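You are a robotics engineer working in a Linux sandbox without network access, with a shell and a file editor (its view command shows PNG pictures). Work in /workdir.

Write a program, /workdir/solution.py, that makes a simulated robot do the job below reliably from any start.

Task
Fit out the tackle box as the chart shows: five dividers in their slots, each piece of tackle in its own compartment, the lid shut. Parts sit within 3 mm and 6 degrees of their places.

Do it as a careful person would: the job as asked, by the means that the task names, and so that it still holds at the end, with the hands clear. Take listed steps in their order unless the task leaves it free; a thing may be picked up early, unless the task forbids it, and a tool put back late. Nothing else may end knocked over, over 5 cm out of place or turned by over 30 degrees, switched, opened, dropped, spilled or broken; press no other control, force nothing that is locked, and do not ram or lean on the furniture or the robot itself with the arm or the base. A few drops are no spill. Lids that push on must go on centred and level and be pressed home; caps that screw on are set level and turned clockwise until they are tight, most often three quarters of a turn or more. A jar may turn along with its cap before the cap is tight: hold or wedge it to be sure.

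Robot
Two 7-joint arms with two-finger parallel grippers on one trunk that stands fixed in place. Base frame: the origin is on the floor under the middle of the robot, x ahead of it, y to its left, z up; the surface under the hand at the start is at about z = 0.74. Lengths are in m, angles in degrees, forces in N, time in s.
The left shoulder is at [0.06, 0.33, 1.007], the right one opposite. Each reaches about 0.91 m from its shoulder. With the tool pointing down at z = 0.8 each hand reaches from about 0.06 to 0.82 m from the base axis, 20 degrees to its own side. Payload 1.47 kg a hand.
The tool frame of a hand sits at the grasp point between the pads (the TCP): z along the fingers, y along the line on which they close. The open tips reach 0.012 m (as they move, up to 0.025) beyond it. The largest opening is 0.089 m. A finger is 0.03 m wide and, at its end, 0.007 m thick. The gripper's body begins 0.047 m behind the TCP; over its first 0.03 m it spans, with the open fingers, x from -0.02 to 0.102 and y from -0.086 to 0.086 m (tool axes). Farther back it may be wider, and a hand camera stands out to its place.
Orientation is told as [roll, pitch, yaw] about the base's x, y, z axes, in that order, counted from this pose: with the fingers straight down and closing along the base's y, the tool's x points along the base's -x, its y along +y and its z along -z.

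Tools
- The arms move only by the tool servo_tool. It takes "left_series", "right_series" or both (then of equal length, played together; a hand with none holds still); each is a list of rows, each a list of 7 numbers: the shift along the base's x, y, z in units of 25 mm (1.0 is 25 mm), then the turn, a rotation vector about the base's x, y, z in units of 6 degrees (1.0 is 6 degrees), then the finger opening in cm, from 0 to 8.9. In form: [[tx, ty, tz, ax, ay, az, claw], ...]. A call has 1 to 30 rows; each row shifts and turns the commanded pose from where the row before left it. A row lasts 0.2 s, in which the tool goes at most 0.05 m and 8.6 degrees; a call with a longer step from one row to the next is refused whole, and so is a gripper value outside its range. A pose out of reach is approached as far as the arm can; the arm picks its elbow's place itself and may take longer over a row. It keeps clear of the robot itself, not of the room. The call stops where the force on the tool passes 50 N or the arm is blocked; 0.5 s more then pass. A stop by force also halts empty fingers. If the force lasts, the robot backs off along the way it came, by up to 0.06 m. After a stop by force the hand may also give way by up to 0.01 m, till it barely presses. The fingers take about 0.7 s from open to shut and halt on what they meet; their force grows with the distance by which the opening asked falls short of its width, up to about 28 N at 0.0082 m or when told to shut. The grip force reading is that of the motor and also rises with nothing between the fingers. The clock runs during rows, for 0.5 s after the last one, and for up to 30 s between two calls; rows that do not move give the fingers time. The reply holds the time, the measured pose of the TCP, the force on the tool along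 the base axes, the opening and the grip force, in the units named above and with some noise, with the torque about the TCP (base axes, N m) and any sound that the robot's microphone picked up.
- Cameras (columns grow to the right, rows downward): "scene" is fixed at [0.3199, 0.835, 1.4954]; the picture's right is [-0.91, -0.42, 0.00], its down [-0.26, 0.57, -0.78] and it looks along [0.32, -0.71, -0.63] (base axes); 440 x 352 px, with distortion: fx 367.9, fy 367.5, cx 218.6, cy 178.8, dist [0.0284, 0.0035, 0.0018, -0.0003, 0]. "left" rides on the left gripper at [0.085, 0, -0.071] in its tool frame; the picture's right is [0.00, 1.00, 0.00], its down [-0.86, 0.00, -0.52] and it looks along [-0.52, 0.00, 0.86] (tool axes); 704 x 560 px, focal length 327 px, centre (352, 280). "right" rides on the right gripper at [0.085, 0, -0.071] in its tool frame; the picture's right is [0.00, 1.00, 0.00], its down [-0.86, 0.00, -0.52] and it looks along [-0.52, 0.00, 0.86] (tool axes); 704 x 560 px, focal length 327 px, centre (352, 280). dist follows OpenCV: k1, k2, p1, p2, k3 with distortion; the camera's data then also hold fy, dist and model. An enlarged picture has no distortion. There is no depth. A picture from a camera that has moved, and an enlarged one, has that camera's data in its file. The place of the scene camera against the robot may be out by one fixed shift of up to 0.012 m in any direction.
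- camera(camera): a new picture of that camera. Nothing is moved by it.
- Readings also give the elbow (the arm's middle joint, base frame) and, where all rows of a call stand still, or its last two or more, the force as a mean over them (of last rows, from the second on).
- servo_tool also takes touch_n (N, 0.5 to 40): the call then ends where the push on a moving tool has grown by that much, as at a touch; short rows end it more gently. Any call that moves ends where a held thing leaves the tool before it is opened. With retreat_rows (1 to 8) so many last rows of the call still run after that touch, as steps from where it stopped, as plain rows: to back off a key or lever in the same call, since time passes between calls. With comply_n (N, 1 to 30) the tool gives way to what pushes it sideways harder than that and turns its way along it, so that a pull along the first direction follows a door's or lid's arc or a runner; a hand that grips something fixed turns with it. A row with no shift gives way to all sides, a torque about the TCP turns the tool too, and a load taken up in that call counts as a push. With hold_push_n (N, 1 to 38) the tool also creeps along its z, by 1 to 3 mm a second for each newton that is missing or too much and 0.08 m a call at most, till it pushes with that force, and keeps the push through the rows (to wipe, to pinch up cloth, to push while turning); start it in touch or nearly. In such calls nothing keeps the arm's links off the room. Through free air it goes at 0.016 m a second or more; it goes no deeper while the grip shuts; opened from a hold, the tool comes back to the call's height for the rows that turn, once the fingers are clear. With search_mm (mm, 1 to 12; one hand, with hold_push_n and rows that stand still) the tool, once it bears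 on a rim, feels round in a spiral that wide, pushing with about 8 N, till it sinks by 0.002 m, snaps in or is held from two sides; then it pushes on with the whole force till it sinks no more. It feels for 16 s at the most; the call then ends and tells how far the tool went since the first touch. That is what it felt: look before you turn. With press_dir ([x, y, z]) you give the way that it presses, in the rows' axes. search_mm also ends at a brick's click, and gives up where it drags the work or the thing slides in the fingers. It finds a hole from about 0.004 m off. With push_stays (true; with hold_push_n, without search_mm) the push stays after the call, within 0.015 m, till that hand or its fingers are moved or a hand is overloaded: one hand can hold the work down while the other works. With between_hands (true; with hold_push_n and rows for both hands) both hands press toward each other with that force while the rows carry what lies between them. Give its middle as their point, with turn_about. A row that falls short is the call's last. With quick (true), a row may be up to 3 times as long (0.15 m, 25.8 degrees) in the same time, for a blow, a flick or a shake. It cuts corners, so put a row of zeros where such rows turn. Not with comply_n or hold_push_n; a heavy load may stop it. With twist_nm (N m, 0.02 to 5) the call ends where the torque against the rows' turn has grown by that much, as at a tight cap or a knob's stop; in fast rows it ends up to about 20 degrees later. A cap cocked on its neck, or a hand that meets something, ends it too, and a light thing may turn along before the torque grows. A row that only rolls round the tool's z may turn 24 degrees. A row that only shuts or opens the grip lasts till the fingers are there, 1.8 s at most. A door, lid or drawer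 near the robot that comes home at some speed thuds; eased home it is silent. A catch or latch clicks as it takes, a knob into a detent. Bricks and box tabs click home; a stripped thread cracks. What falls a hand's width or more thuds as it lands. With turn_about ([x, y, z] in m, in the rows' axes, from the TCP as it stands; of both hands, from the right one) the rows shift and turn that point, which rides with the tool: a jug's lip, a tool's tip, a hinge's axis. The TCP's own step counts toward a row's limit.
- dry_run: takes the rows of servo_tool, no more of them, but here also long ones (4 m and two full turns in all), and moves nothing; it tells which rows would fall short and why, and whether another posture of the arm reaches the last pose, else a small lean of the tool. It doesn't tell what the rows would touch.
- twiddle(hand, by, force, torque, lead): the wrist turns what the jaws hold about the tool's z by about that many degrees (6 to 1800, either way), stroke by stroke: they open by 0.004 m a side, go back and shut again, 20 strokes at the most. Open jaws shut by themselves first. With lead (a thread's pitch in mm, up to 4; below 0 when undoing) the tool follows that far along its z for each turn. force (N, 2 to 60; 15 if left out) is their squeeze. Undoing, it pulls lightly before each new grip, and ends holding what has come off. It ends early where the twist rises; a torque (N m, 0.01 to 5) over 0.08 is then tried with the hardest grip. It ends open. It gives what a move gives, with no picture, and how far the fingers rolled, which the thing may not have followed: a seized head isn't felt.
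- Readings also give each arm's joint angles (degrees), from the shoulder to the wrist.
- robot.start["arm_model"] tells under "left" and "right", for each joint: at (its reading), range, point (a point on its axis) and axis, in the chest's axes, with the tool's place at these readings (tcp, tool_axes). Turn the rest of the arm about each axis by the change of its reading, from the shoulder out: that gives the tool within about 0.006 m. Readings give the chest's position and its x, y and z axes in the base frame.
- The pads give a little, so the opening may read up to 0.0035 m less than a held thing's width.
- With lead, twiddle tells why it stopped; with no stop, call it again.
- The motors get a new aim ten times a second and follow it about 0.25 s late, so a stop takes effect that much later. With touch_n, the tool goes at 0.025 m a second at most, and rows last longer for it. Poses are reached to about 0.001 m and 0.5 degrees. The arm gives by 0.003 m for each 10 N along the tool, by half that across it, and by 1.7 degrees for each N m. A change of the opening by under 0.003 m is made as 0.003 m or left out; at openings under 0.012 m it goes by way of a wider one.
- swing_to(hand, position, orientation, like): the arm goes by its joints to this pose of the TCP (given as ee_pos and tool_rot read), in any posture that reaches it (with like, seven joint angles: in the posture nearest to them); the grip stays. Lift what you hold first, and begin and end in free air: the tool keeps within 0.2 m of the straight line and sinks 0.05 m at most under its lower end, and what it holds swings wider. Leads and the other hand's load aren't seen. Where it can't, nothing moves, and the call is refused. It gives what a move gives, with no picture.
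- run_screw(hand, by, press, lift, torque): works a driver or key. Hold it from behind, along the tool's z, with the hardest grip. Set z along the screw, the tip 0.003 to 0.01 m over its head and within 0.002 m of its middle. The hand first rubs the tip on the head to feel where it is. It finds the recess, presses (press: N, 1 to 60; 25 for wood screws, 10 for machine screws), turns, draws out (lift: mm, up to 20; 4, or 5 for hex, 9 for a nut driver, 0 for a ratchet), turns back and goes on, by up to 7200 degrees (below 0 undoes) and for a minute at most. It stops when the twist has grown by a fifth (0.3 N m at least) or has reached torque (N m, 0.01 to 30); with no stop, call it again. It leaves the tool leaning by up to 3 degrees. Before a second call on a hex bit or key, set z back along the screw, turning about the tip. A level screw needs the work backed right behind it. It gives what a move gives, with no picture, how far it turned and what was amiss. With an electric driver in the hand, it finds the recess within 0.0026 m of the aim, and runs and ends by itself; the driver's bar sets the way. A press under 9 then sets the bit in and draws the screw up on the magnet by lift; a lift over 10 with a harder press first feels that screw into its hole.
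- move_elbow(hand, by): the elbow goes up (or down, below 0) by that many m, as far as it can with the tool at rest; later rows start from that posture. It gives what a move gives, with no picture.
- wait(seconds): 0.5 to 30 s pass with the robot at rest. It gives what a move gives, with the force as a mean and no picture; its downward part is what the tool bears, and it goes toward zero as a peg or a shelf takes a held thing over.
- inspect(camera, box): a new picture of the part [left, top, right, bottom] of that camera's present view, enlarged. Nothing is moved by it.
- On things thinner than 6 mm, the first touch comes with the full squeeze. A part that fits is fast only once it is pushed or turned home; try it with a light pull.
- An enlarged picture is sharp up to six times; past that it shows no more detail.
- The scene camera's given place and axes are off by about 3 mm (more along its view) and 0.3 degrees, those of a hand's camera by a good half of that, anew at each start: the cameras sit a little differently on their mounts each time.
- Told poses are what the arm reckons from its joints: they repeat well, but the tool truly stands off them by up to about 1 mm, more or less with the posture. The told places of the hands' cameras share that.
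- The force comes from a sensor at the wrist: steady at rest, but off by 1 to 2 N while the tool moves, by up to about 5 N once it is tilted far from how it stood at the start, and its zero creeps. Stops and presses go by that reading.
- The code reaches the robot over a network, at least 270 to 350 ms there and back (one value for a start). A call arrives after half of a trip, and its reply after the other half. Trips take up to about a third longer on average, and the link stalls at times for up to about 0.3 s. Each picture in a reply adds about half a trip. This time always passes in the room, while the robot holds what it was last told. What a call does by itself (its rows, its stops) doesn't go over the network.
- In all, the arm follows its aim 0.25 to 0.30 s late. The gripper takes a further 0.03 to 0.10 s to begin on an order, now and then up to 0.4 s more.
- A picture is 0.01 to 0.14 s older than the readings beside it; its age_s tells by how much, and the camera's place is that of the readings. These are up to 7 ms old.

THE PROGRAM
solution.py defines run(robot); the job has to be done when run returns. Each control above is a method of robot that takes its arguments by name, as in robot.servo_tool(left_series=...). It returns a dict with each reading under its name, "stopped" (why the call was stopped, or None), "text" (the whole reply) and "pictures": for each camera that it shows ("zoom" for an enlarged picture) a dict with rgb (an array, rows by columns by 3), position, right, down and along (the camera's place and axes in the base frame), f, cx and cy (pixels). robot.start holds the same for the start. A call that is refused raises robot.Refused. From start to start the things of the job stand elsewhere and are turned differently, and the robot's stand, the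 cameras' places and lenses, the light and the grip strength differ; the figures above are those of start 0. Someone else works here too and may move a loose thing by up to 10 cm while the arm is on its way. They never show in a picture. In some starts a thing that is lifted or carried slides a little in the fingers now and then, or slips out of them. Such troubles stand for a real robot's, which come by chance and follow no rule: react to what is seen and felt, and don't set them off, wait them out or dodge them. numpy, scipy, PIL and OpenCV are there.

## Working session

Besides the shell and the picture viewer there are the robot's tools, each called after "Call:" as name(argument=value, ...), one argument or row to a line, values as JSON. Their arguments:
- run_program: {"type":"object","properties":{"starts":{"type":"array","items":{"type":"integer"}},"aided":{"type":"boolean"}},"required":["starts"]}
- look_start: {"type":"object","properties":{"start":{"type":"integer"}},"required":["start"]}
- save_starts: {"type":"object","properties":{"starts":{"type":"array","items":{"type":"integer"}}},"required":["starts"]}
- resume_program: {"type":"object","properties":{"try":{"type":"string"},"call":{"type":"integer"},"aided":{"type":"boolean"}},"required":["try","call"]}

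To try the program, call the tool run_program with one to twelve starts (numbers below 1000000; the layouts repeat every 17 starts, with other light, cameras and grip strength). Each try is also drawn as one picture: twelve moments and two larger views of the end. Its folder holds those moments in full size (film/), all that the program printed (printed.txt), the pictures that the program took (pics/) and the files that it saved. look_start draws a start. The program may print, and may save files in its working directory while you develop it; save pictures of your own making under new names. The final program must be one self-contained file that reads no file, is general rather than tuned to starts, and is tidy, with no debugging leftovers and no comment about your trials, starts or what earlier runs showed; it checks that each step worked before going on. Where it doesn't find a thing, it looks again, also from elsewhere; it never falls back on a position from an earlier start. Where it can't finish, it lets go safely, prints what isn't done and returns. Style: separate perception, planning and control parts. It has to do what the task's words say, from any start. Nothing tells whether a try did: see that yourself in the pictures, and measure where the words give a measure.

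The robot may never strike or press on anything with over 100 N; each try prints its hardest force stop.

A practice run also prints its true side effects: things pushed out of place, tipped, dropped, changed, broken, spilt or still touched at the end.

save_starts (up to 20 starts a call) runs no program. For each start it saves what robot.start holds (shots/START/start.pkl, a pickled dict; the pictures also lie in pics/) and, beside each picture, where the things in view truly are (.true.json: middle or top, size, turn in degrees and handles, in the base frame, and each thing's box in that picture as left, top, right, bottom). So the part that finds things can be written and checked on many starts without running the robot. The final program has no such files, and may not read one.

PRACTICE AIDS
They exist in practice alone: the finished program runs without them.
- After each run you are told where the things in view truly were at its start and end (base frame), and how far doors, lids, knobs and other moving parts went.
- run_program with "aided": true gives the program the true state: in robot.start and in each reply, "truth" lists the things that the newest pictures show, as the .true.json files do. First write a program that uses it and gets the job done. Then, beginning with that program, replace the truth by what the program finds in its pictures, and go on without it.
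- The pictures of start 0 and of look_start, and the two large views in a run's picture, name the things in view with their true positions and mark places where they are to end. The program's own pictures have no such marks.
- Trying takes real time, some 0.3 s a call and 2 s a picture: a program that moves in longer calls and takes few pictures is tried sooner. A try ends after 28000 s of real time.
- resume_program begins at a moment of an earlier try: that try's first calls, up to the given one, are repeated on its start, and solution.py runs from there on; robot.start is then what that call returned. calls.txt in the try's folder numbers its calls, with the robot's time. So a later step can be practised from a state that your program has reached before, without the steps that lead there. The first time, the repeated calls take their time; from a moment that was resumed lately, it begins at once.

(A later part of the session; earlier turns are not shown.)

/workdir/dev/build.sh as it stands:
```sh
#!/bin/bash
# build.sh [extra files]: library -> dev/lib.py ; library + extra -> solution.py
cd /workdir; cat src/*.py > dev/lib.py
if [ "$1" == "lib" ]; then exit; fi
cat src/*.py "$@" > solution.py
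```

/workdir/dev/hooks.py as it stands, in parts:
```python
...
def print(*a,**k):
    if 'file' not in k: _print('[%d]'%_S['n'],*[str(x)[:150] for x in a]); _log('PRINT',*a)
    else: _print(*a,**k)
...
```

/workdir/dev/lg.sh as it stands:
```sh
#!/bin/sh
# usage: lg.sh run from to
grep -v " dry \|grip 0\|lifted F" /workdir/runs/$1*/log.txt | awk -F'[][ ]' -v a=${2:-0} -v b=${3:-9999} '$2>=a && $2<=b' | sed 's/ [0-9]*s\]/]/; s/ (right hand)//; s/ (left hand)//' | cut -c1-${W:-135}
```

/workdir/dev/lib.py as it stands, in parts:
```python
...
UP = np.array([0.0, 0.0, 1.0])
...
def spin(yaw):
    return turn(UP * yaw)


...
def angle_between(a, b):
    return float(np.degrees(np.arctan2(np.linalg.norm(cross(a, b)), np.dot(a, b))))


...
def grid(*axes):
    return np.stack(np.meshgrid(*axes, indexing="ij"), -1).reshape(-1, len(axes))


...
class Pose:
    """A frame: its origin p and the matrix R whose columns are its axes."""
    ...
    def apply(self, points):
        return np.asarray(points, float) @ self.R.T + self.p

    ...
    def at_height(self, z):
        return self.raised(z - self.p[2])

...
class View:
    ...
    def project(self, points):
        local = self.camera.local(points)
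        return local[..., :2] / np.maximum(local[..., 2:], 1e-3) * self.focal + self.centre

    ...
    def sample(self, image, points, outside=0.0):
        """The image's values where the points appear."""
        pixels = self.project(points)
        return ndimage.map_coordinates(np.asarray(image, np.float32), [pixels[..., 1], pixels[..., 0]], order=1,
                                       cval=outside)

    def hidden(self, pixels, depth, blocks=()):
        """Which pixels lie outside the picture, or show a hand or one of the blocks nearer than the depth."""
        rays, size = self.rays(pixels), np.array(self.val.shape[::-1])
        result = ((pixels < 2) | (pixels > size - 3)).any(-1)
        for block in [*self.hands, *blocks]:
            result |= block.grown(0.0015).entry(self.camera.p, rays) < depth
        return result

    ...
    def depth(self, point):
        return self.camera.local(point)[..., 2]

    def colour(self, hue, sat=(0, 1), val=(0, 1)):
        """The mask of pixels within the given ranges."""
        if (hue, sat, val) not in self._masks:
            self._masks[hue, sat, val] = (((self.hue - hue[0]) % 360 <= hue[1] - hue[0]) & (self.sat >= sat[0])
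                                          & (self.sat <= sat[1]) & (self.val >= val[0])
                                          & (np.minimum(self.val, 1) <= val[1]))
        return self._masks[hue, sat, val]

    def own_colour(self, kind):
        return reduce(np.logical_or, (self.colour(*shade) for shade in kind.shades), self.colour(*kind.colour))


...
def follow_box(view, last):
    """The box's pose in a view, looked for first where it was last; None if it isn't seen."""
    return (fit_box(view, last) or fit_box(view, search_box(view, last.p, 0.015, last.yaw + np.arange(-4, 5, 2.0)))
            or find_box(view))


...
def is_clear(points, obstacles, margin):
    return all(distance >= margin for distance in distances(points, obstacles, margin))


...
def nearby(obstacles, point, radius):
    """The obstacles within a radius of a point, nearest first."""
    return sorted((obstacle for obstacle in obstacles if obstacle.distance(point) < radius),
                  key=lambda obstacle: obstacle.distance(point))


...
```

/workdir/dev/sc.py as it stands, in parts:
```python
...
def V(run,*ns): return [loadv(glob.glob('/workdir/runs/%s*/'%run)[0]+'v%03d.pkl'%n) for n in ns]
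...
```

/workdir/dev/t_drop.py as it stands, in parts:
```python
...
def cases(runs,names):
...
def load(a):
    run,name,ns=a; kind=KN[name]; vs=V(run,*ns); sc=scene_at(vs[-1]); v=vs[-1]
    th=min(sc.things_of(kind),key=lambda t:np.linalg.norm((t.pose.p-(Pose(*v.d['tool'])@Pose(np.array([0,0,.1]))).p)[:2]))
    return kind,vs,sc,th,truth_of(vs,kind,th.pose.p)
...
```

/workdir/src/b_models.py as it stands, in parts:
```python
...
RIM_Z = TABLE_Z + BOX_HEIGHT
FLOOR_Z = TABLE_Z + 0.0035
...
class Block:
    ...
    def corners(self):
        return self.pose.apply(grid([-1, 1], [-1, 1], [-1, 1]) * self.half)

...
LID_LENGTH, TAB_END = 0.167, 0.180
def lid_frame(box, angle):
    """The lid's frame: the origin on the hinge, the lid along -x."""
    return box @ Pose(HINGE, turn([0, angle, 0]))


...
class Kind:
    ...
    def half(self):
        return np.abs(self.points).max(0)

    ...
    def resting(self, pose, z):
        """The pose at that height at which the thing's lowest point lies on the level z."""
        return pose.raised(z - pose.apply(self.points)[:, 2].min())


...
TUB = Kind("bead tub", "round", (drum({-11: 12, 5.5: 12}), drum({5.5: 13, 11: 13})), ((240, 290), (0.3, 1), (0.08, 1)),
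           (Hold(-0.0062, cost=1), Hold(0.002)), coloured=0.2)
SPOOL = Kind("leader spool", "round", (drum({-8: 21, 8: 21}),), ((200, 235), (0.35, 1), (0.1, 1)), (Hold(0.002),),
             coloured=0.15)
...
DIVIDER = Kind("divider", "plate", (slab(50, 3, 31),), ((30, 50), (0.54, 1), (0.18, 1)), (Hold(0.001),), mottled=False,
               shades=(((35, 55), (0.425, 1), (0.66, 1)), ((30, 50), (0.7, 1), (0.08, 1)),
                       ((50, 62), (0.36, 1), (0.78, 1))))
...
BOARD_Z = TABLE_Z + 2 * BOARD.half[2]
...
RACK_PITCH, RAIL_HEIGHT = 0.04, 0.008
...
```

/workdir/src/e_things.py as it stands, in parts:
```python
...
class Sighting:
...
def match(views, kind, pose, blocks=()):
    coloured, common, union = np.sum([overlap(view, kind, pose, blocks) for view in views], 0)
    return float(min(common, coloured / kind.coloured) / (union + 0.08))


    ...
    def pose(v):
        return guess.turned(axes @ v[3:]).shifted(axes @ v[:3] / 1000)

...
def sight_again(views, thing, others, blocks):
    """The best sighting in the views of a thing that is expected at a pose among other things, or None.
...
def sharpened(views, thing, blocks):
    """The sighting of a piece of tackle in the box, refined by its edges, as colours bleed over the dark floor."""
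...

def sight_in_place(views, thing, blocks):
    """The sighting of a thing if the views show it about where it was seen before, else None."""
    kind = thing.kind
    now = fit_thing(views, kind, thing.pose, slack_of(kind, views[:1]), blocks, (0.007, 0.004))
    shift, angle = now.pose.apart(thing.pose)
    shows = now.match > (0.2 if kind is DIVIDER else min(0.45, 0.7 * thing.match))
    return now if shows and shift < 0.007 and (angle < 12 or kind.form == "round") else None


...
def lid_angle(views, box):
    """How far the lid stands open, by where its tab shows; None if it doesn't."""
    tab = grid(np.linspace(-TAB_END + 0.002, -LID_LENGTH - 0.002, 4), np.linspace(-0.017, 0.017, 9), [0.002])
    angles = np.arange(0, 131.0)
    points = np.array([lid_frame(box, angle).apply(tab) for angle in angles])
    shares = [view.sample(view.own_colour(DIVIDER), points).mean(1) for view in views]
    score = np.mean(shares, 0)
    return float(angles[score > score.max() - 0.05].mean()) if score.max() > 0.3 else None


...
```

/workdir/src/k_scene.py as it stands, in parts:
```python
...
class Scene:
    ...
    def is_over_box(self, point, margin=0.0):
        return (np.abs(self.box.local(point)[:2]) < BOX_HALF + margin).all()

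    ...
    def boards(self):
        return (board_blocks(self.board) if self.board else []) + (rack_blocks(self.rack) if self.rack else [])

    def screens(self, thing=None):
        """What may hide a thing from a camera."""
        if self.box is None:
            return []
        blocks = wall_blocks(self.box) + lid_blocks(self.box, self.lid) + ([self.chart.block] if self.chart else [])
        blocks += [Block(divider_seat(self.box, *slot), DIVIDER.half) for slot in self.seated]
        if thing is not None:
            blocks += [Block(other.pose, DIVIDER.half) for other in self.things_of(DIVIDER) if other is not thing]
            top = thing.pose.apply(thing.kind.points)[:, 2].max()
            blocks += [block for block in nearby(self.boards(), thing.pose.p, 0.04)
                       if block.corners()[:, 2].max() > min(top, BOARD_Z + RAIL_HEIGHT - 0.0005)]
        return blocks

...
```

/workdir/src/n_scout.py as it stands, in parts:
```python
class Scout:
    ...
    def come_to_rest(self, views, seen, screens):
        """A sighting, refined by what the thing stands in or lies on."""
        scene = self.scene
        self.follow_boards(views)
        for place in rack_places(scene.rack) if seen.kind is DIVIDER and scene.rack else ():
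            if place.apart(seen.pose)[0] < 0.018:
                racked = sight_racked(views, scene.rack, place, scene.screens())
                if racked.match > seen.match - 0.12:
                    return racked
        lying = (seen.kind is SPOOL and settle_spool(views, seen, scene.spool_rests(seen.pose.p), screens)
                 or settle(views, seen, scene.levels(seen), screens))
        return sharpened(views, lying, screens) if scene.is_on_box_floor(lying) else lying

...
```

View /workdir/dev/a.png

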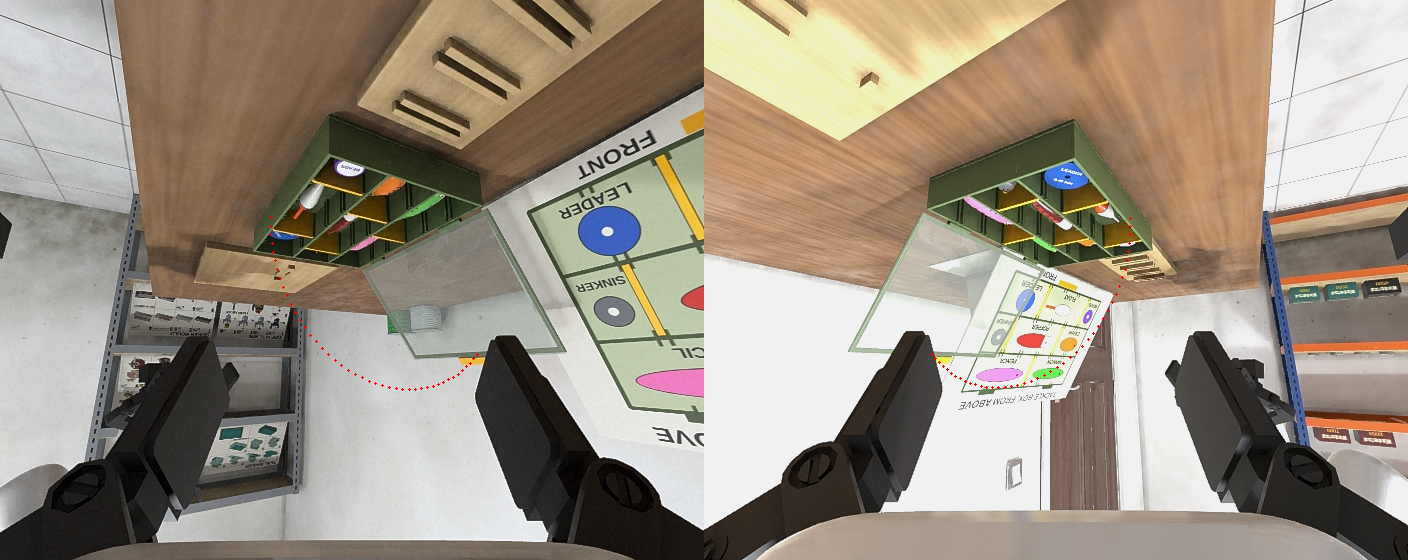

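View /workdir/dev/b.png

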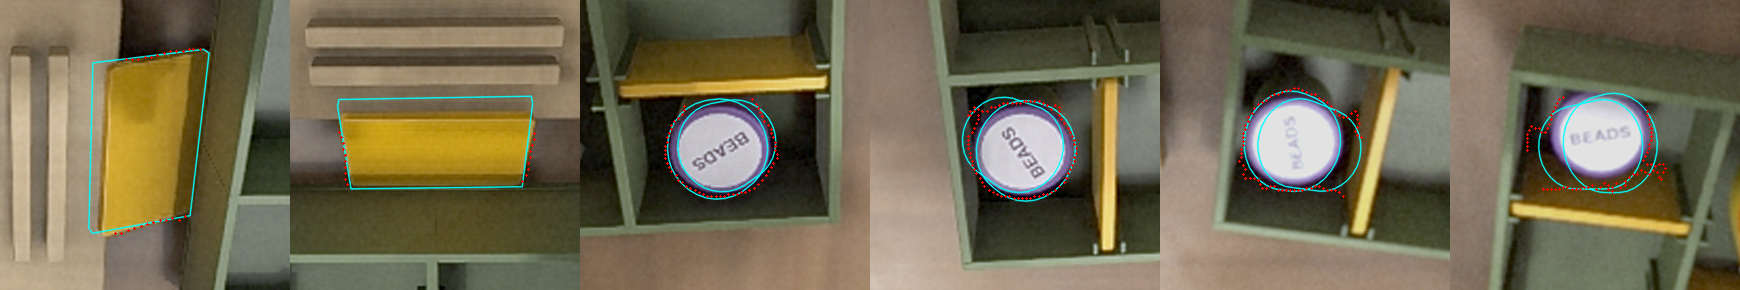

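```bash
cd /workdir; python3 - <<'E'
import sys; sys.path.insert(0,'/workdir/dev'); from ed import *
sub('src/e_things.py','''    """How far the lid stands open, by where its tab shows; None if it doesn't."""
''','''    """How far the lid stands open, by where all the views show its tab; None if they don't."""
''')
sub('src/e_things.py','''    points = np.array([lid_frame(box, angle).apply(tab) for angle in angles])
    shares = [view.sample(view.own_colour(DIVIDER), points).mean(1) for view in views]
    score = np.mean(shares, 0)
    return float(angles[score > score.max() - 0.05].mean()) if score.max() > 0.3 else None
''','''    points = np.concatenate([lid_frame(box, angle).apply(tab) for angle in angles])
    shares = [np.where(view.hidden(view.project(points), view.depth(points)), 0.3,
                       view.sample(view.own_colour(DIVIDER), points)).reshape(len(angles), -1).mean(1) for view in views]
    score = np.prod(shares, 0) ** (1 / len(views))
    peak = (score > score.max() - 0.05) & (np.abs(angles - angles[score.argmax()]) < 5)
    return float(angles[peak].mean()) if score.max() > 0.35 else None
''')
sub('src/e_things.py','''    shares = [np.where(view.hidden(view.project(points), view.depth(points)), 0.3,
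                       view.sample(view.own_colour(DIVIDER), points)).reshape(len(angles), -1).mean(1) for view in views]
    score = np.prod(shares, 0) ** (1 / len(views))
''','''    yellow = [np.where(view.hidden(view.project(points), view.depth(points)), 0.3,
                       view.sample(view.own_colour(DIVIDER), points)) for view in views]
    score = np.reshape(yellow, (len(views), len(angles), -1)).mean(2).prod(0) ** (1 / len(views))
''')
sub('src/k_scene.py','''            top = thing.pose.apply(thing.kind.points)[:, 2].max()
            blocks += [block for block in nearby(self.boards(), thing.pose.p, 0.04)
                       if block.corners()[:, 2].max() > min(top, BOARD_Z + RAIL_HEIGHT - 0.0005)]
''','''            points = thing.pose.apply(thing.kind.rough_skin)
            blocks += [block for block in nearby(self.boards(), thing.pose.p, 0.04)
                       if block.corners()[:, 2].max() > min(points[:, 2].max(), BOARD_Z + RAIL_HEIGHT - 0.0005)
                       and is_clear(points, [block], -0.002)]
''')
sub('src/e_things.py','''def sight_in_place(views, thing, blocks):''','''def stand_tub(views, tub, blocks):
    """The sighting of the tub upright on the box's floor, if the views show its label and rim that way; else None."""
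    circle, top = np.array([spin(angle)[:, 0] for angle in range(0, 360, 15)]), TUB.half[2] * UP

    def least_share(pose):
        label, rim = pose.p + top + 0.0088 * circle, pose.p + top + 0.012 * circle
        return min(min(view.sample(view.colour((0, 360), (0, 0.25), (0.25, 1)), label).mean(),
                       view.sample(view.own_colour(TUB), rim).mean() + 0.25) for view in views)

    best = max((sharpened(views, replace(tub, pose=TUB.resting(Pose(point), FLOOR_Z)), blocks)
                for point in (tub.pose.p, tub.pose.apply(top))), key=lambda one: least_share(one.pose))
    return best if least_share(best.pose) > 0.7 else None


def sight_in_place(views, thing, blocks):''')
sub('src/n_scout.py','''        lying = (seen.kind is SPOOL and settle_spool''','''        standing = seen.kind is TUB and scene.is_over_box(seen.pose.p) and stand_tub(views, seen, screens)
        if standing:
            return standing
        lying = (seen.kind is SPOOL and settle_spool''')
E
dev/build.sh lib; awk 'length>120' src/*.py; grep -n "def rough_skin" -A8 src/b_models.py; cat > dev/t_lid3.py <<'E'
from t_drop import *
def one(r):
    out=[]
    for l in open(r+'/log.txt'):
        m=re.match(r'\[(\d+) \d+s\] lid (\S+)',l)
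        if m:
            n=int(m[1]); vs=V(r.split('/')[-1],n-1,n); b=Pose(*vs[1].d['box']); b=(follow_box(vs[1],b) or b).at_height(RIM_Z)
            tab = grid(np.linspace(-TAB_END + 0.002, -LID_LENGTH - 0.002, 4), np.linspace(-0.017, 0.017, 9), [0.002]); angles=np.arange(131.)
            points = np.concatenate([lid_frame(b, angle).apply(tab) for angle in angles])
            y=[np.where(v.hidden(v.project(points), v.depth(points)), 0.3, v.sample(v.own_colour(DIVIDER), points)) for v in vs]
            s=np.reshape(y,(2,131,-1)).mean(2).prod(0)**.5; a=lid_angle(vs,b)
            out.append('%s>%s(%.1f/%.1f)'%(m[2][:3],a if a is None else round(a),s.max(),s[np.abs(angles-s.argmax())>8].max()))
    return r.split('start')[1]+' '+' '.join(out)
if __name__=='__main__':
    with mp.Pool(2) as p: print(' | '.join(p.map(one,sorted(glob.glob('/workdir/runs/03[6-8]_start*')+glob.glob('/workdir/runs/04*_start*')))))
E
python3 dev/t_lid3.py
cat > dev/t_tub.py <<'E'
from t_drop import *
def two(a):
    kind,vs,sc,th,t=load(a)
    if not t or not sc.is_over_box(np.array(t['centre'])): return None
    bl=sc.screens(th); s=sight_again(vs,th,sc.things,bl)
    if s is None: return 'NONE'
    r=stand_tub(vs,s,bl)
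    return '%s t%d/%.0f %s'%(a[0][-3:],t['tilt'],angle_between(s.pose.R[:,2],UP),r and '%.0f,%.0f'%tuple((r.pose.p-t['centre'])[:2]*1000))
if __name__=='__main__':
    runs=[r.split('/')[-1] for r in sorted(glob.glob('/workdir/runs/03[1-68]_start*')+glob.glob('/workdir/runs/04*_start*')) if os.path.exists(r+'/log.txt')]
    with mp.Pool(2) as p: print(' | '.join(filter(None,p.map(two,list(cases(runs,['bead tub']))))))
E
python3 dev/t_tub.py
```

```text
223:    def rough_skin(self):
224-        return self.skin[np.unique(np.round(self.skin / 0.004), axis=0, return_index=True)[1]]
225-
226-    def resting(self, pose, z):
227-        """The pose at that height at which the thing's lowest point lies on the level z."""
228-        return pose.raised(z - pose.apply(self.points)[:, 2].min())
229-
230-
231-MINNOW = Kind("minnow", "long", (lure({44: 2, 37: 5.5, 29: 8.3, 19: 9.9, 9: 10.2, -1: 9.6, -11: 8.2, -46: 2}),),
35 124>124(0.7/0.4) 0.5>0(1.0/0.2) | 37 124>124(0.5/0.5) 1.5>2(0.9/0.2) | 45  | 49 124>124(0.6/0.4) 0.0>0(1.0/0.2) | 102 125>124(0.5/0.4) 0.0>0(1.0/0.2) | 104 124>124(0.7/0.4) 0.5>0(1.0/0.2) | 106 125>124(0.6/0.3) 0.5>0(1.0/0.2) | 107 124>124(0.5/0.4) 0.5>0(1.0/0.3) | 108 125>124(0.5/0.3) 0.5>0(1.0/0.2) | 109 124>124(0.5/0.3) 0.5>0(1.0/0.2) | 114 125>124(0.5/0.3) 0.5>0(1.0/0.2) | 115 125>124(0.6/0.4) 1.5>2(1.0/0.2) | 120 125>124(0.6/0.4) 125>124(0.6/0.4) 125>124(0.5/0.4) 125>124(0.5/0.4) 125>124(0.5/0.4) 0.5>0(1.0/0.2) | 122 125>124(0.5/0.3) 0.5>0(1.0/0.3) | 127 125>125(0.6/0.4) 1.5>2(1.0/0.2) | 128 125>124(0.5/0.3) 0.5>0(1.0/0.2) | 129 125>125(0.6/0.4) 1.0>1(1.0/0.2) | 130 125>126(0.6/0.4) 0.5>0(1.0/0.2) | 133  | 134 124>124(0.5/0.4) 0.5>0(1.0/0.2) | 135 124>124(0.4/0.3) 0.5>0(1.0/0.3) | 133 124>124(0.6/0.3) 0.5>0(1.0/0.2) | 200 124>124(0.6/0.4) 1.5>2(1.0/0.2) | 205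 35.>124(0.5/0.3) 125>124(0.5/0.3) 0.0>0(1.0/0.2) | 220 125>124(0.6/0.4) 1.5>2(0.9/0.2) | 246 125>124(0.6/0.3) 0.5>0(1.0/0.2) | 250 125>124(0.5/0.4) 1.5>2(1.0/0.2) | 285 124>124(0.6/0.3) 0.5>0(1.0/0.2) | 289 125>124(0.6/0.4) 0.0>0(1.0/0.2)
t21 t0/3 -0,1 | t22 t0/3 1,-0 | t23 t0/9 0,1 | t24 t0/9 -1,1 | t20 t0/3 -0,0 | t25 t0/12 -1,0 | t26 t0/3 -0,-0 | t26 t0/4 -0,0 | t34 t0/15 -1,1 | t27 t0/3 1,2 | t28 t0/9 0,1 | t29 t0/16 0,-0 | t31 t0/11 -0,1 | t32 t0/14 -1,1 | t33 t0/3 -0,0 | t35 t0/11 -0,1 | t37 t0/1 0,-2 | t49 t0/8 -1,1 | 120 t0/13 -0,1 | 120 t0/12 -0,2 | 120 t0/12 0,1 | 122 t0/6 1,2 | 122 t0/6 1,1 | 127 t0/3 1,0 | 127 t0/7 1,0 | 128 t0/13 -0,0 | 128 t0/9 -1,0 | 129 t0/3 -0,-0 | 130 t0/16 -1,-1 | 134 t0/12 1,0 | 135 t0/7 1,-0 | 133 t0/11 -0,0 | 133 t0/6 1,0 | 200 t0/20 -1,0 | 205 t0/6 -0,0 | 220 t0/26 -2,2 | 220 t0/35 -1,-1 | 246 t0/8 -1,1 | 250 t0/9 -1,2 | 250 t0/5 -1,1 | 285 t0/27 1,-1 | 285 t0/43 2,-2 | 289 t0/19 -0,0
```

```bash
cd /workdir; python3 - <<'E'
import sys; sys.path.insert(0,'/workdir/dev'); from ed import *
sub('src/e_things.py','''    yellow = [np.where(view.hidden(view.project(points), view.depth(points)), 0.3,
                       view.sample(view.own_colour(DIVIDER), points)) for view in views]
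''','''    yellow = [np.maximum(view.sample(view.own_colour(DIVIDER), points),
                         0.15 * view.hidden(view.project(points), view.depth(points))) for view in views]
''')
sub('dev/t_lid3.py','''np.where(v.hidden(v.project(points), v.depth(points)), 0.3, v.sample(v.own_colour(DIVIDER), points))''','''np.maximum(.15*v.hidden(v.project(points), v.depth(points)), v.sample(v.own_colour(DIVIDER), points))''')
E
dev/build.sh lib; python3 dev/t_lid3.py | sed 's/[0-9.]*>//g'; W=210 dev/lg.sh 038_start120 460 512; sed -n '/^def fork_pose/,$p' src/l_moves.py
```

```text
35 124(0.9/0.4) 0(1.0/0.1) | 37 124(0.7/0.5) 2(0.9/0.1) | 45  | 49 124(0.8/0.4) 0(1.0/0.1) | 102 125(0.8/0.4) 0(1.0/0.1) | 104 124(0.9/0.4) 0(1.0/0.1) | 106 125(0.9/0.3) 0(1.0/0.1) | 107 124(0.8/0.4) 0(1.0/0.1) | 108 125(0.8/0.3) 0(1.0/0.1) | 109 124(0.7/0.3) 0(1.0/0.1) | 114 125(0.8/0.3) 0(1.0/0.1) | 115 125(0.8/0.4) 2(1.0/0.1) | 120 125(0.8/0.4) 125(0.8/0.4) 125(0.8/0.4) 125(0.8/0.4) 125(0.8/0.4) 0(1.0/0.1) | 122 125(0.7/0.3) 0(1.0/0.1) | 127 125(0.8/0.4) 2(1.0/0.1) | 128 125(0.8/0.3) 0(1.0/0.1) | 129 125(0.8/0.4) 1(1.0/0.1) | 130 126(0.8/0.4) 0(1.0/0.1) | 133  | 134 124(0.7/0.4) 0(1.0/0.1) | 135 124(0.7/0.3) 0(1.0/0.1) | 133 124(0.7/0.3) 0(1.0/0.1) | 200 124(0.7/0.4) 2(1.0/0.1) | 205 125(0.7/0.3) 125(0.7/0.3) 0(1.0/0.1) | 220 125(0.9/0.4) 2(0.9/0.1) | 246 124(0.8/0.3) 0(1.0/0.1) | 250 125(0.8/0.4) 2(1.0/0.1) | 285 124(0.8/0.3) 0(1.0/0.1) | 289 125(0.8/0.4) 0(1.0/0.1)
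[462] lid 125.0 []
[468]   reply ['right hand out of reach, approached as far as the arm can: row 7 (row 7: joint 1 at its end (1 is at the shoulder); short by 0.0
[475] lid 125.0 []
[477] lid 125.0 []
[482]   reply ['right hand out of reach, approached as far as the arm can: row 5 (row 5: joint 1 at its end (1 is at the shoulder); short by 0.0
[488] lid 125.0 []
[490] lid 125.0 []
[498]   reply ['heard: click']
[504] lid 0.5 [-0.0]
[511] PRINT The tackle box is fitted out and shut.
def fork_pose(box, angle, lean, side_lean, yaw, gap, offset):
    """The tool pose with the lid's tab between the fingers, offset from their middle toward the far finger.

    The fingers close across the hinge. They lean forward, toward the box, and sideways about their closing line. The
    more squarely they point at the lid, the farther they have to reach past the tab to get behind it.
    """
    axes = box.R @ turn([0, -lean, 0]) @ turn([side_lean, 0, 0]) @ spin(yaw) @ FINGERS_DOWN
    far, forward = box.R @ turn([0, -lean, 0]) @ [1, 0, 0], box.R @ turn([0, -lean, 0]) @ -UP
    tips = np.array([[side * 0.015, 0, tip_reach(gap)] for side in (-1, 1)]) @ axes.T
    leading = tips[np.argmax(tips @ forward)] * min(abs(side_lean) / 20, 0.6) + tips.mean(0) * max(
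        1 - abs(side_lean) / 20, 0.4)
    depth = np.interp(angle, (15, 60), (0.009, 0.013)) + np.interp(angle + lean, (130, 145, 155), (0, 0.005, 0.012))
    depth -= ((tips - leading) @ forward).max()
    tab = lid_frame(box, angle).apply([-TAB_END, 0, 0.0015])
    return Pose(tab + depth * forward - offset * far - leading, axes)


def plan_lid_ways(reach, box, angle):
    """Costs and lists of (tool pose, opening) that lead the lid from an angle to shut.

    The far finger draws the lid past the upright; from there on it rests on the near finger.
    """
    angles = [angle, *np.arange(angle, 12, -2.5), *np.arange(12, -2.5, -1.5)]
    for first, last, side, yaw in product((10, 20, 30), (55, 42), (0, 15, 30), (-90, 90)):
        way = []
        for number, now in enumerate(angles):
            lean = np.interp(now, (10, 80, 110), (last, max(first - 10, 15), first))
            gap = np.interp(now, (88, 118), (0.018, 0.085 if first > 15 else 0.06))
            offset = np.interp(now, (66, 76), (-1, 1)) * (gap / 2 - 0.003) - (0.01 if number == 0 else 0)
            way.append((fork_pose(box, now, lean, -side * reach.sign, yaw, gap, offset), gap))
        if hand_clearance(*way[0], lid_blocks(box, angle)) > 0.003:
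            strain = max(reach.strain(pose) for pose, _ in way[::5])
            if strain < np.inf:
                yield strain + (first / 10) ** 2 + side / 6 + (55 - last) / 6, way
```

```bash
cd /workdir && ls && wc -l src/*.py && cat src/p_handle.py
```

```text
dev
pics
runs
shots
solution.py
src
src_old1
start0
   126 src/a_head.py
   299 src/b_models.py
    88 src/c_view.py
   145 src/d_box.py
   458 src/e_things.py
   132 src/f_chart.py
   109 src/j_plan.py
   464 src/k_scene.py
   150 src/l_moves.py
   213 src/m_control.py
   289 src/n_scout.py
   199 src/p_handle.py
   197 src/q_job.py
  2869 total

class Handler:
    """Picks things up, puts them down and works the lid."""

    def __init__(self, scout):
        self.scout, self.mover, self.rig, self.scene = scout, scout.mover, scout.rig, scout.scene
        self.failed = []

    def choose(self, thing, rests, bearings=()):
        """The best hand, grasp and release for bringing a thing to one of the rests, or None.

        Grasps like one that has failed are left out. With bearings, the other hand is sent to watch the box.
        """
        refused = {hand: [] for hand in self.rig.hands}

        def plans(hand):
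            unseen = all(view.side != hand.side for view in thing.views)
            transfers = plan_transfers(hand.reach, thing, rests, self.scene.obstacles(thing))
            for cost, (grasp, release) in islice(transfers, 150):
                if len(refused[hand]) > 7:
                    return
                yield cost + 4 * unseen, hand, grasp, release

        for _, hand, grasp, release in heapq.merge(*map(plans, self.rig.hands), key=lambda plan: plan[0]):
            if any(is_alike(grasp.tool, tool) for tool in self.failed + refused[hand]):
                continue
            self.mover.unwind(hand)
            self.mover.stand_by(hand, grasp.tool, bearings)
            if hand.can_reach(hand.reach.within(grasp.tool.raised(0.1)), grasp.tool, grasp.tool.raised(0.06),
                              release.tool.raised(0.05), release.tool):
                return hand, grasp, release
            refused[hand].append(grasp.tool)
        return None

    def pick(self, hand, thing, grasp):
        """Takes a thing and lifts it."""
        name, width = thing.kind.name, grasp.load.width
        self.mover.travel(hand, grasp.tool.shifted(-0.065 * grasp.way_in), max(grasp.opening, 0.05))
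        planned = thing.pose
        if not self.scout.confirm(hand, thing):
            self.failed.append(grasp.tool)
            raise Setback(f"the {name} has moved")
        tool = thing.pose @ planned.inverse() @ grasp.tool
        hand.grip(grasp.opening)
        stopped = hand.move(tool.shifted(-0.03 * grasp.way_in), touch_n=12) or hand.move(tool, step=0.005, touch_n=6)
        blocked = stopped and hand.pose.apart(tool)[0] > 0.003
        if not blocked:
            hand.grip(0.0)
        if blocked or not hand.holds(width):
            hand.grip(grasp.opening)
            hand.move(tool.shifted(-0.06 * grasp.way_in), step=0.02)
            thing.views = ()
            self.failed.append(grasp.tool)
            raise Setback(f"the fingers {'were blocked at' if blocked else 'missed'} the {name}")
        hand.load = grasp.load.slid(hand.pose.inverse() @ tool @ grasp.load.pose, hand.gap)
        self.scene.things.remove(thing)
        hand.move(hand.pose.shifted(-0.015 * grasp.way_in), hand.pose.shifted(-0.055 * grasp.way_in), step=0.012)
        hand.check_load()

    def best_release(self, hand, rests, like=None):
        """The best release of the load into one of the rests; with like, the tool is turned about as in that one."""
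        load = hand.load
        rests = [rest for rest in rests if like is None or (rest.pose @ load.pose.inverse()).apart(like.tool)[1] < 45]
        for _, release in plan_releases(hand.reach, load, rests, self.scene.obstacles()):
            return release
        raise Setback(f"the {load.kind.name} can't be put down as it sits in the fingers")

    def bring_to_box(self, hand, release, bearings):
        """Carries the load to over the front lane, and has the other hand check that the box is still there."""
        hover, box = hover_pose(release.tool, hand.load, 0.024), self.scene.box
        depth = box.local(hover.p)[0] - lane_x(0)
        if (depth > 0.03 and not self.scene.is_over_box(hand.pose.p)) or not self.mover.is_posted(hand.other, bearings):
            self.mover.travel(hand, hover.shifted(-depth * box.R[:, 0]))
            self.mover.post(hand.other, bearings)
            self.scout.check_box(hand.other)

    def line_up(self, hand, rests_in, release):
        """Holds the load over its place in the box until measuring both no longer changes the release."""
        release = self.best_release(hand, rests_in(self.scene.box), release)
        for _ in range(4):
            hover = hover_pose(release.tool, hand.load, 0.014)
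            self.mover.travel(hand, hover)
            measured = self.scout.in_hand(hand)
            hand.check_load()
            release = self.best_release(hand, rests_in(self.scene.box), release)
            shift, angle = hover_pose(release.tool, hand.load, 0.014).apart(hover)
            if shift < 0.005 and angle < 4 and (measured or hand.load.kind is not DIVIDER):
                return release
        raise Setback(f"the {hand.load.kind.name} couldn't be lined up with its place")

    def put_in_box(self, hand, rests_in, release):
        """Lowers the load into its place in the box and lets go; where it catches, tries a little to either side."""
        for aside in (0, 0, 0.001, -0.001):
            release, load = self.line_up(hand, rests_in, release), hand.load
            way = (tilted_entry(release.tool, load, self.scene.box) if load.kind is DIVIDER
                   else straight_entry(release, load))
            hand.move(*(pose.shifted(aside * self.scene.box.R[:, 0]) for pose in way), step=0.005, touch_n=6)
            hand.check_load()
            short = hand.pose.p[2] - release.tool.p[2]
            if short < 0.003 or (load.kind is not DIVIDER and release.drop + short < GENTLE_DROP):
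                self.let_go(hand, load.opening, release.drop + short)
                return
            hand.move(hand.pose.at_height(hover_pose(release.tool, load, 0.014).p[2]), step=0.01)
        raise Setback(f"the {hand.load.kind.name} didn't go in")

    def put_on_table(self, hand, rests):
        release = self.best_release(hand, rests)
        self.mover.travel(hand, release.tool.raised(0.025))
        hand.move(release.tool.raised(-0.001 * (release.drop == 0)), step=0.005, touch_n=4)
        hand.check_load()
        self.let_go(hand, hand.load.width + 0.012, release.drop)

    def put_down_here(self, hand):
        """Lowers the load straight down until it touches, and lets go."""
        tool = hand.pose
        hand.move(tool.raised(TABLE_Z - hand.load.points(tool)[:, 2].min()), step=0.005, touch_n=4)
        self.let_go(hand, hand.load.opening, 0.0)

    def let_go(self, hand, opening, drop):
        """Opens the fingers and lifts them clear; the load is expected to come to rest that much lower."""
        kind = hand.load.kind
        self.scene.things.append(Sighting(kind, (hand.pose @ hand.load.pose).raised(-drop)))
        hand.load = None
        if kind in SNUG and drop > 0.008:  # Once it has dropped, the fingers have room to come away from the walls.
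            hand.grip(max(opening, 0.0248))
            hand.grip(0.0212)
        else:
            hand.grip(opening)
        hand.move(hand.pose.raised(0.01), hand.pose.raised(0.055), step=0.012)

    def drag(self, hand, thing, goals):
        """Presses the shut fingers on a thing and draws it to one of the goals; tells whether there was a way."""
        for goal, way in islice(plan_drags(hand.reach, thing, goals, self.scene.obstacles(thing)), 30):
            if any(is_alike(way[0], tool) for tool in self.failed):
                continue
            self.failed.append(way[0])
            self.mover.make_room(hand, way[0])
            if hand.can_reach(hand.reach.within(way[0].raised(0.1)), way[0], way[-1]):
                break
        else:
            return False
        self.mover.travel(hand, way[0].raised(0.06), 0.05)
        thing.views = ()
        if not sight_in_place([hand.look()], thing, self.scene.screens(thing)):
            raise Setback(f"the {thing.kind.name} has moved")
        hand.grip(0.0)
        touched = hand.move(way[0].raised(0.03), touch_n=12) or hand.move(way[0].raised(-0.006), step=0.005, touch_n=4)
        height = hand.pose.p[2] - way[0].p[2]
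        if touched and height < 0.007:
            hand.move(*(pose.raised(height) for pose in way[1:]), step=0.003, hold_push_n=4)
            thing.pose = goal
        thing.match = 0.0
        hand.move(hand.pose.raised(0.01), hand.pose.raised(0.055), step=0.012)
        return True

    def draw_box_near(self):
        """Draws the box toward the robot if it stands too far off."""
        box = self.scene.box
        hand = min(self.rig.hands, key=lambda hand: np.linalg.norm(box.p - hand.reach.shoulder))
        way = plan_box_draw(hand.reach, box)
        if not way:
            return
        self.mover.travel(hand, way[0].raised(0.08), WIDE_OPEN)
        seen = self.scout.check_box(hand)[1]
        if seen is not None and seen.apart(box)[0] < 0.008:
            hand.grip(0.0)
            if not (hand.move(way[0].raised(0.02), touch_n=12) or hand.move(way[0], step=0.005, touch_n=4)):
                hand.move(way[1], step=0.005, touch_n=15)
                self.scene.move_box(box.shifted(hand.pose.p - way[0].p + 0.016 * box.R[:, 0]))
            hand.move(hand.pose.shifted(0.004 * box.R[:, 0]), hand.pose.raised(0.08), step=0.012)
            hand.grip(WIDE_OPEN)
            self.scout.check_box(hand)
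        raise Setback("the box stood too far off")

    def shut_lid(self):
        """Takes the lid's tab between the open fingers, leads it over and eases it down."""
        scene = self.scene
        options = [(cost, hand, way) for hand in self.rig.hands
                   for cost, way in plan_lid_ways(hand.reach, scene.box, scene.lid)]
        for _, hand, way in sorted(options, key=lambda option: option[0])[:24]:
            entry = way[0][0] @ Pose(np.array([0, 0, -0.05]))
            if not any(is_alike(entry, tool) for tool in self.failed) and hand.can_reach(
                    hand.reach.within(entry.raised(0.03)), *(pose for pose, _ in way[::4]), way[-1][0]):
                break
        else:
            self.failed.clear()
            raise Setback("the lid is out of reach")
        self.failed.append(entry)
        self.mover.travel(hand, entry, way[0][1])
        before = scene.box
        self.scout.watch(hand)
        if scene.box.apart(before)[0] > 0.008:
            raise Setback("the box has moved")
        poses, gaps = [scene.box @ before.inverse() @ pose for pose, _ in way], [gap for _, gap in way]
        stopped = hand.move(poses[0], step=0.006, touch_n=4) or hand.play(poses[1:], gaps[1:], touch_n=10)
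        if stopped:
            hand.grip(hand.gap + 0.01)
        hand.move(hand.pose @ Pose(np.array([0, 0, -0.05])), step=0.01)
```

```bash
cd /workdir && cat src/q_job.py
```

```text
# ======================================================================================================================
# The job
# ======================================================================================================================

FACE_ON, ASLANT = (90, 75, 60), (60, 72, 50, 85)


class Job:
    """The steps of the task in their order, each tried again after a setback."""

    def __init__(self, robot):
        self.rig = Rig(robot)
        self.scene = Scene()
        self.mover = Mover(self.rig, self.scene)
        self.scout = Scout(self.mover)
        self.handler = Handler(self.scout)
        self.tried = Counter()

    def attempt(self, step, *arguments):
        """What a step gives, or None after a setback."""
        try:
            return step(*arguments)
        except (Setback, ValueError, cv2.error) as setback:
            print(f"Setback: {setback}.")
            self.tried["search"] += isinstance(setback, Lost)
            return None

    def persist(self, step, *arguments, tries=14):
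        """Repeats a step until it tells that its aim is met."""
        self.handler.failed.clear()
        self.tried.clear()
        for _ in range(tries):
            if self.attempt(step, *arguments):
                return True
            self.free_hands()
            if self.tried["search"]:
                break
        return False

    def free_hands(self):
        """Sets down whatever the hands still hold, and notes where a lost thing should be looked for."""
        for hand in self.rig.hands:
            if hand.load is not None and hand.holds(hand.load.width):
                rests = table_rests(self.scene, hand.load.kind, hand.pose @ hand.load.pose)
                self.attempt(self.handler.put_on_table, hand, rests)
            if hand.load is not None and hand.holds(hand.load.width):
                self.attempt(self.handler.put_down_here, hand)
            if hand.load is not None:
                self.scene.things.append(Sighting(hand.load.kind, (hand.pose @ hand.load.pose).at_height(BOARD_Z)))
                hand.load = None

    def get_ready(self):
        self.scout.balance_colours()
        self.scout.find_box()
        self.scout.calibrate(self.rig.left)
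        self.scout.read_chart()
        self.scout.survey(self.rig.left, [DIVIDER])
        self.scout.calibrate(self.rig.right)
        self.scout.survey(self.rig.right, TACKLE)
        return True

    def place(self, thing, rests_in):
        """Brings a thing to one of its rests in the box and gives the hand that did it; None if there's no way."""
        bearings = FACE_ON if thing.kind is DIVIDER else ASLANT
        self.handler.draw_box_near()
        plan = self.handler.choose(thing, rests_in(self.scene.box), bearings)
        if plan is None:
            return None
        hand, grasp, release = plan
        self.handler.pick(hand, thing, grasp)
        self.tried["entry"] += 1
        self.handler.bring_to_box(hand, release, bearings)
        self.handler.put_in_box(hand, rests_in, release)
        return hand

    def set_out(self, thing):
        """Moves a thing to where it lies better for the hands; tells whether there was a way."""
        plans = (self.handler.choose(thing, table_rests(self.scene, thing.kind, thing.pose, thing, righting))
                 for righting in (True, False))
        plan = next(filter(None, plans), None)
        if plan is None:
            return False
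        hand, grasp, release = plan
        self.tried["set out"] += 1
        self.handler.pick(hand, thing, grasp)
        self.handler.put_on_table(hand, [release.rest])
        return True

    def draw_free(self, thing):
        """Draws a thing that can't be gripped where it lies a little way into the open."""
        for hand in self.scout.hands_for(thing.pose.p):
            if self.handler.drag(hand, thing, list(open_places(hand.reach, thing, self.scene))):
                return
        self.handler.failed.clear()
        thing.views = ()
        raise Setback(f"no way to take the {thing.kind.name} was found")

    def tidy(self, thing, cell):
        """Improves how a thing lies in its compartment; tells whether anything was done."""
        kind, box = thing.kind, self.scene.box
        self.tried["tidying"] += 1
        if self.tried["tidying"] > 2 or kind is SINKER:
            return False
        if not faces_right(thing, box, cell) and self.place(thing, lambda now: compartment_rests(now, cell, kind)):
            return True
        neat = neat_pose(thing, box, cell)
        shift, angle = neat.apart(thing.pose)
        return (shift > 0.0024 or angle > 4.5) and any(self.handler.drag(hand, thing, [(0.0, neat)])
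                                                       for hand in self.scout.hands_for(neat.p))

    def fit_divider(self, slot):
        """Takes a divider one step toward a slot; tells whether one sits there."""
        scene = self.scene
        if self.tried.pop("entry", 0):
            self.scout.check_slot(slot)
        if slot in scene.seated:
            return True
        thing = self.scout.find(DIVIDER)
        if scene.is_over_box(thing.pose.p):
            self.scout.check_slot(slot, thing.views)
            if slot in scene.seated:
                return True
        hand = self.place(thing, lambda box: slot_rests(box, *slot))
        if hand:
            hand.grip(WIDE_OPEN)
            self.scout.check_slot(slot, self.scout.watch(hand, divider_seat(scene.box, *slot).p, 3.0))
            del self.tried["entry"]
        elif not self.set_out(thing):
            self.draw_free(thing)
        return slot in scene.seated

    def pack(self, kind, if_easy):
        """Takes a piece of tackle one step toward its compartment; if_easy leaves it where that needs a detour."""
        scene, cell = self.scene, self.scene.chart.compartments[kind]
        thing = self.scout.find(kind)
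        if scene.is_packed(kind):
            return not self.tidy(thing, cell)
        if self.place(thing, lambda box: compartment_rests(box, cell, kind)):
            return False
        if if_easy and not scene.is_over_box(thing.pose.p):
            return True
        if not (self.tried["set out"] < 4 and self.set_out(thing)
                or self.place(thing, lambda box: compartment_rests(box, cell, kind, rough=True))):
            self.draw_free(thing)
        return False

    def review(self):
        self.scout.review_box()
        return True

    def shut(self):
        self.scout.look_at_lid()
        if self.scene.lid > 2:
            self.handler.draw_box_near()
            self.handler.shut_lid()
            self.scout.look_at_lid()
        return self.scene.lid <= 2

    def do(self):
        scene = self.scene
        if not self.persist(self.get_ready, tries=3):
            return
        for _ in range(2):
            for slot in sorted(scene.chart.slots, key=lambda slot: -slot[1]):
                self.persist(self.fit_divider, slot)
            for if_easy, kind in product((True, False), TACKLE):
                if not scene.is_packed(kind):
                    self.persist(self.pack, kind, if_easy)
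            self.persist(self.review, tries=2)
            if not self.missing():
                self.persist(self.shut, tries=5)
                return

    def missing(self):
        """What isn't in its place in the box."""
        scene = self.scene
        if scene.chart is None:
            return ["the dividers", "the tackle"]
        return ([f"the divider in lane {lane + 1}, slot {slot}" for lane, slot in scene.chart.slots
                 if (lane, slot) not in scene.seated]
                + [f"the {kind.name}" for kind in TACKLE if not scene.is_packed(kind)])

    def finish(self):
        self.free_hands()
        for hand in self.rig.hands:
            self.attempt(self.mover.park, hand)
        undone = self.missing() + (["the lid"] if self.scene.lid > 2 else [])
        print(f"Not done: {'; '.join(undone)}." if undone else "The tackle box is fitted out and shut.")


def run(robot):
    job = Job(robot)
    try:
        job.do()
    finally:
        job.finish()
```

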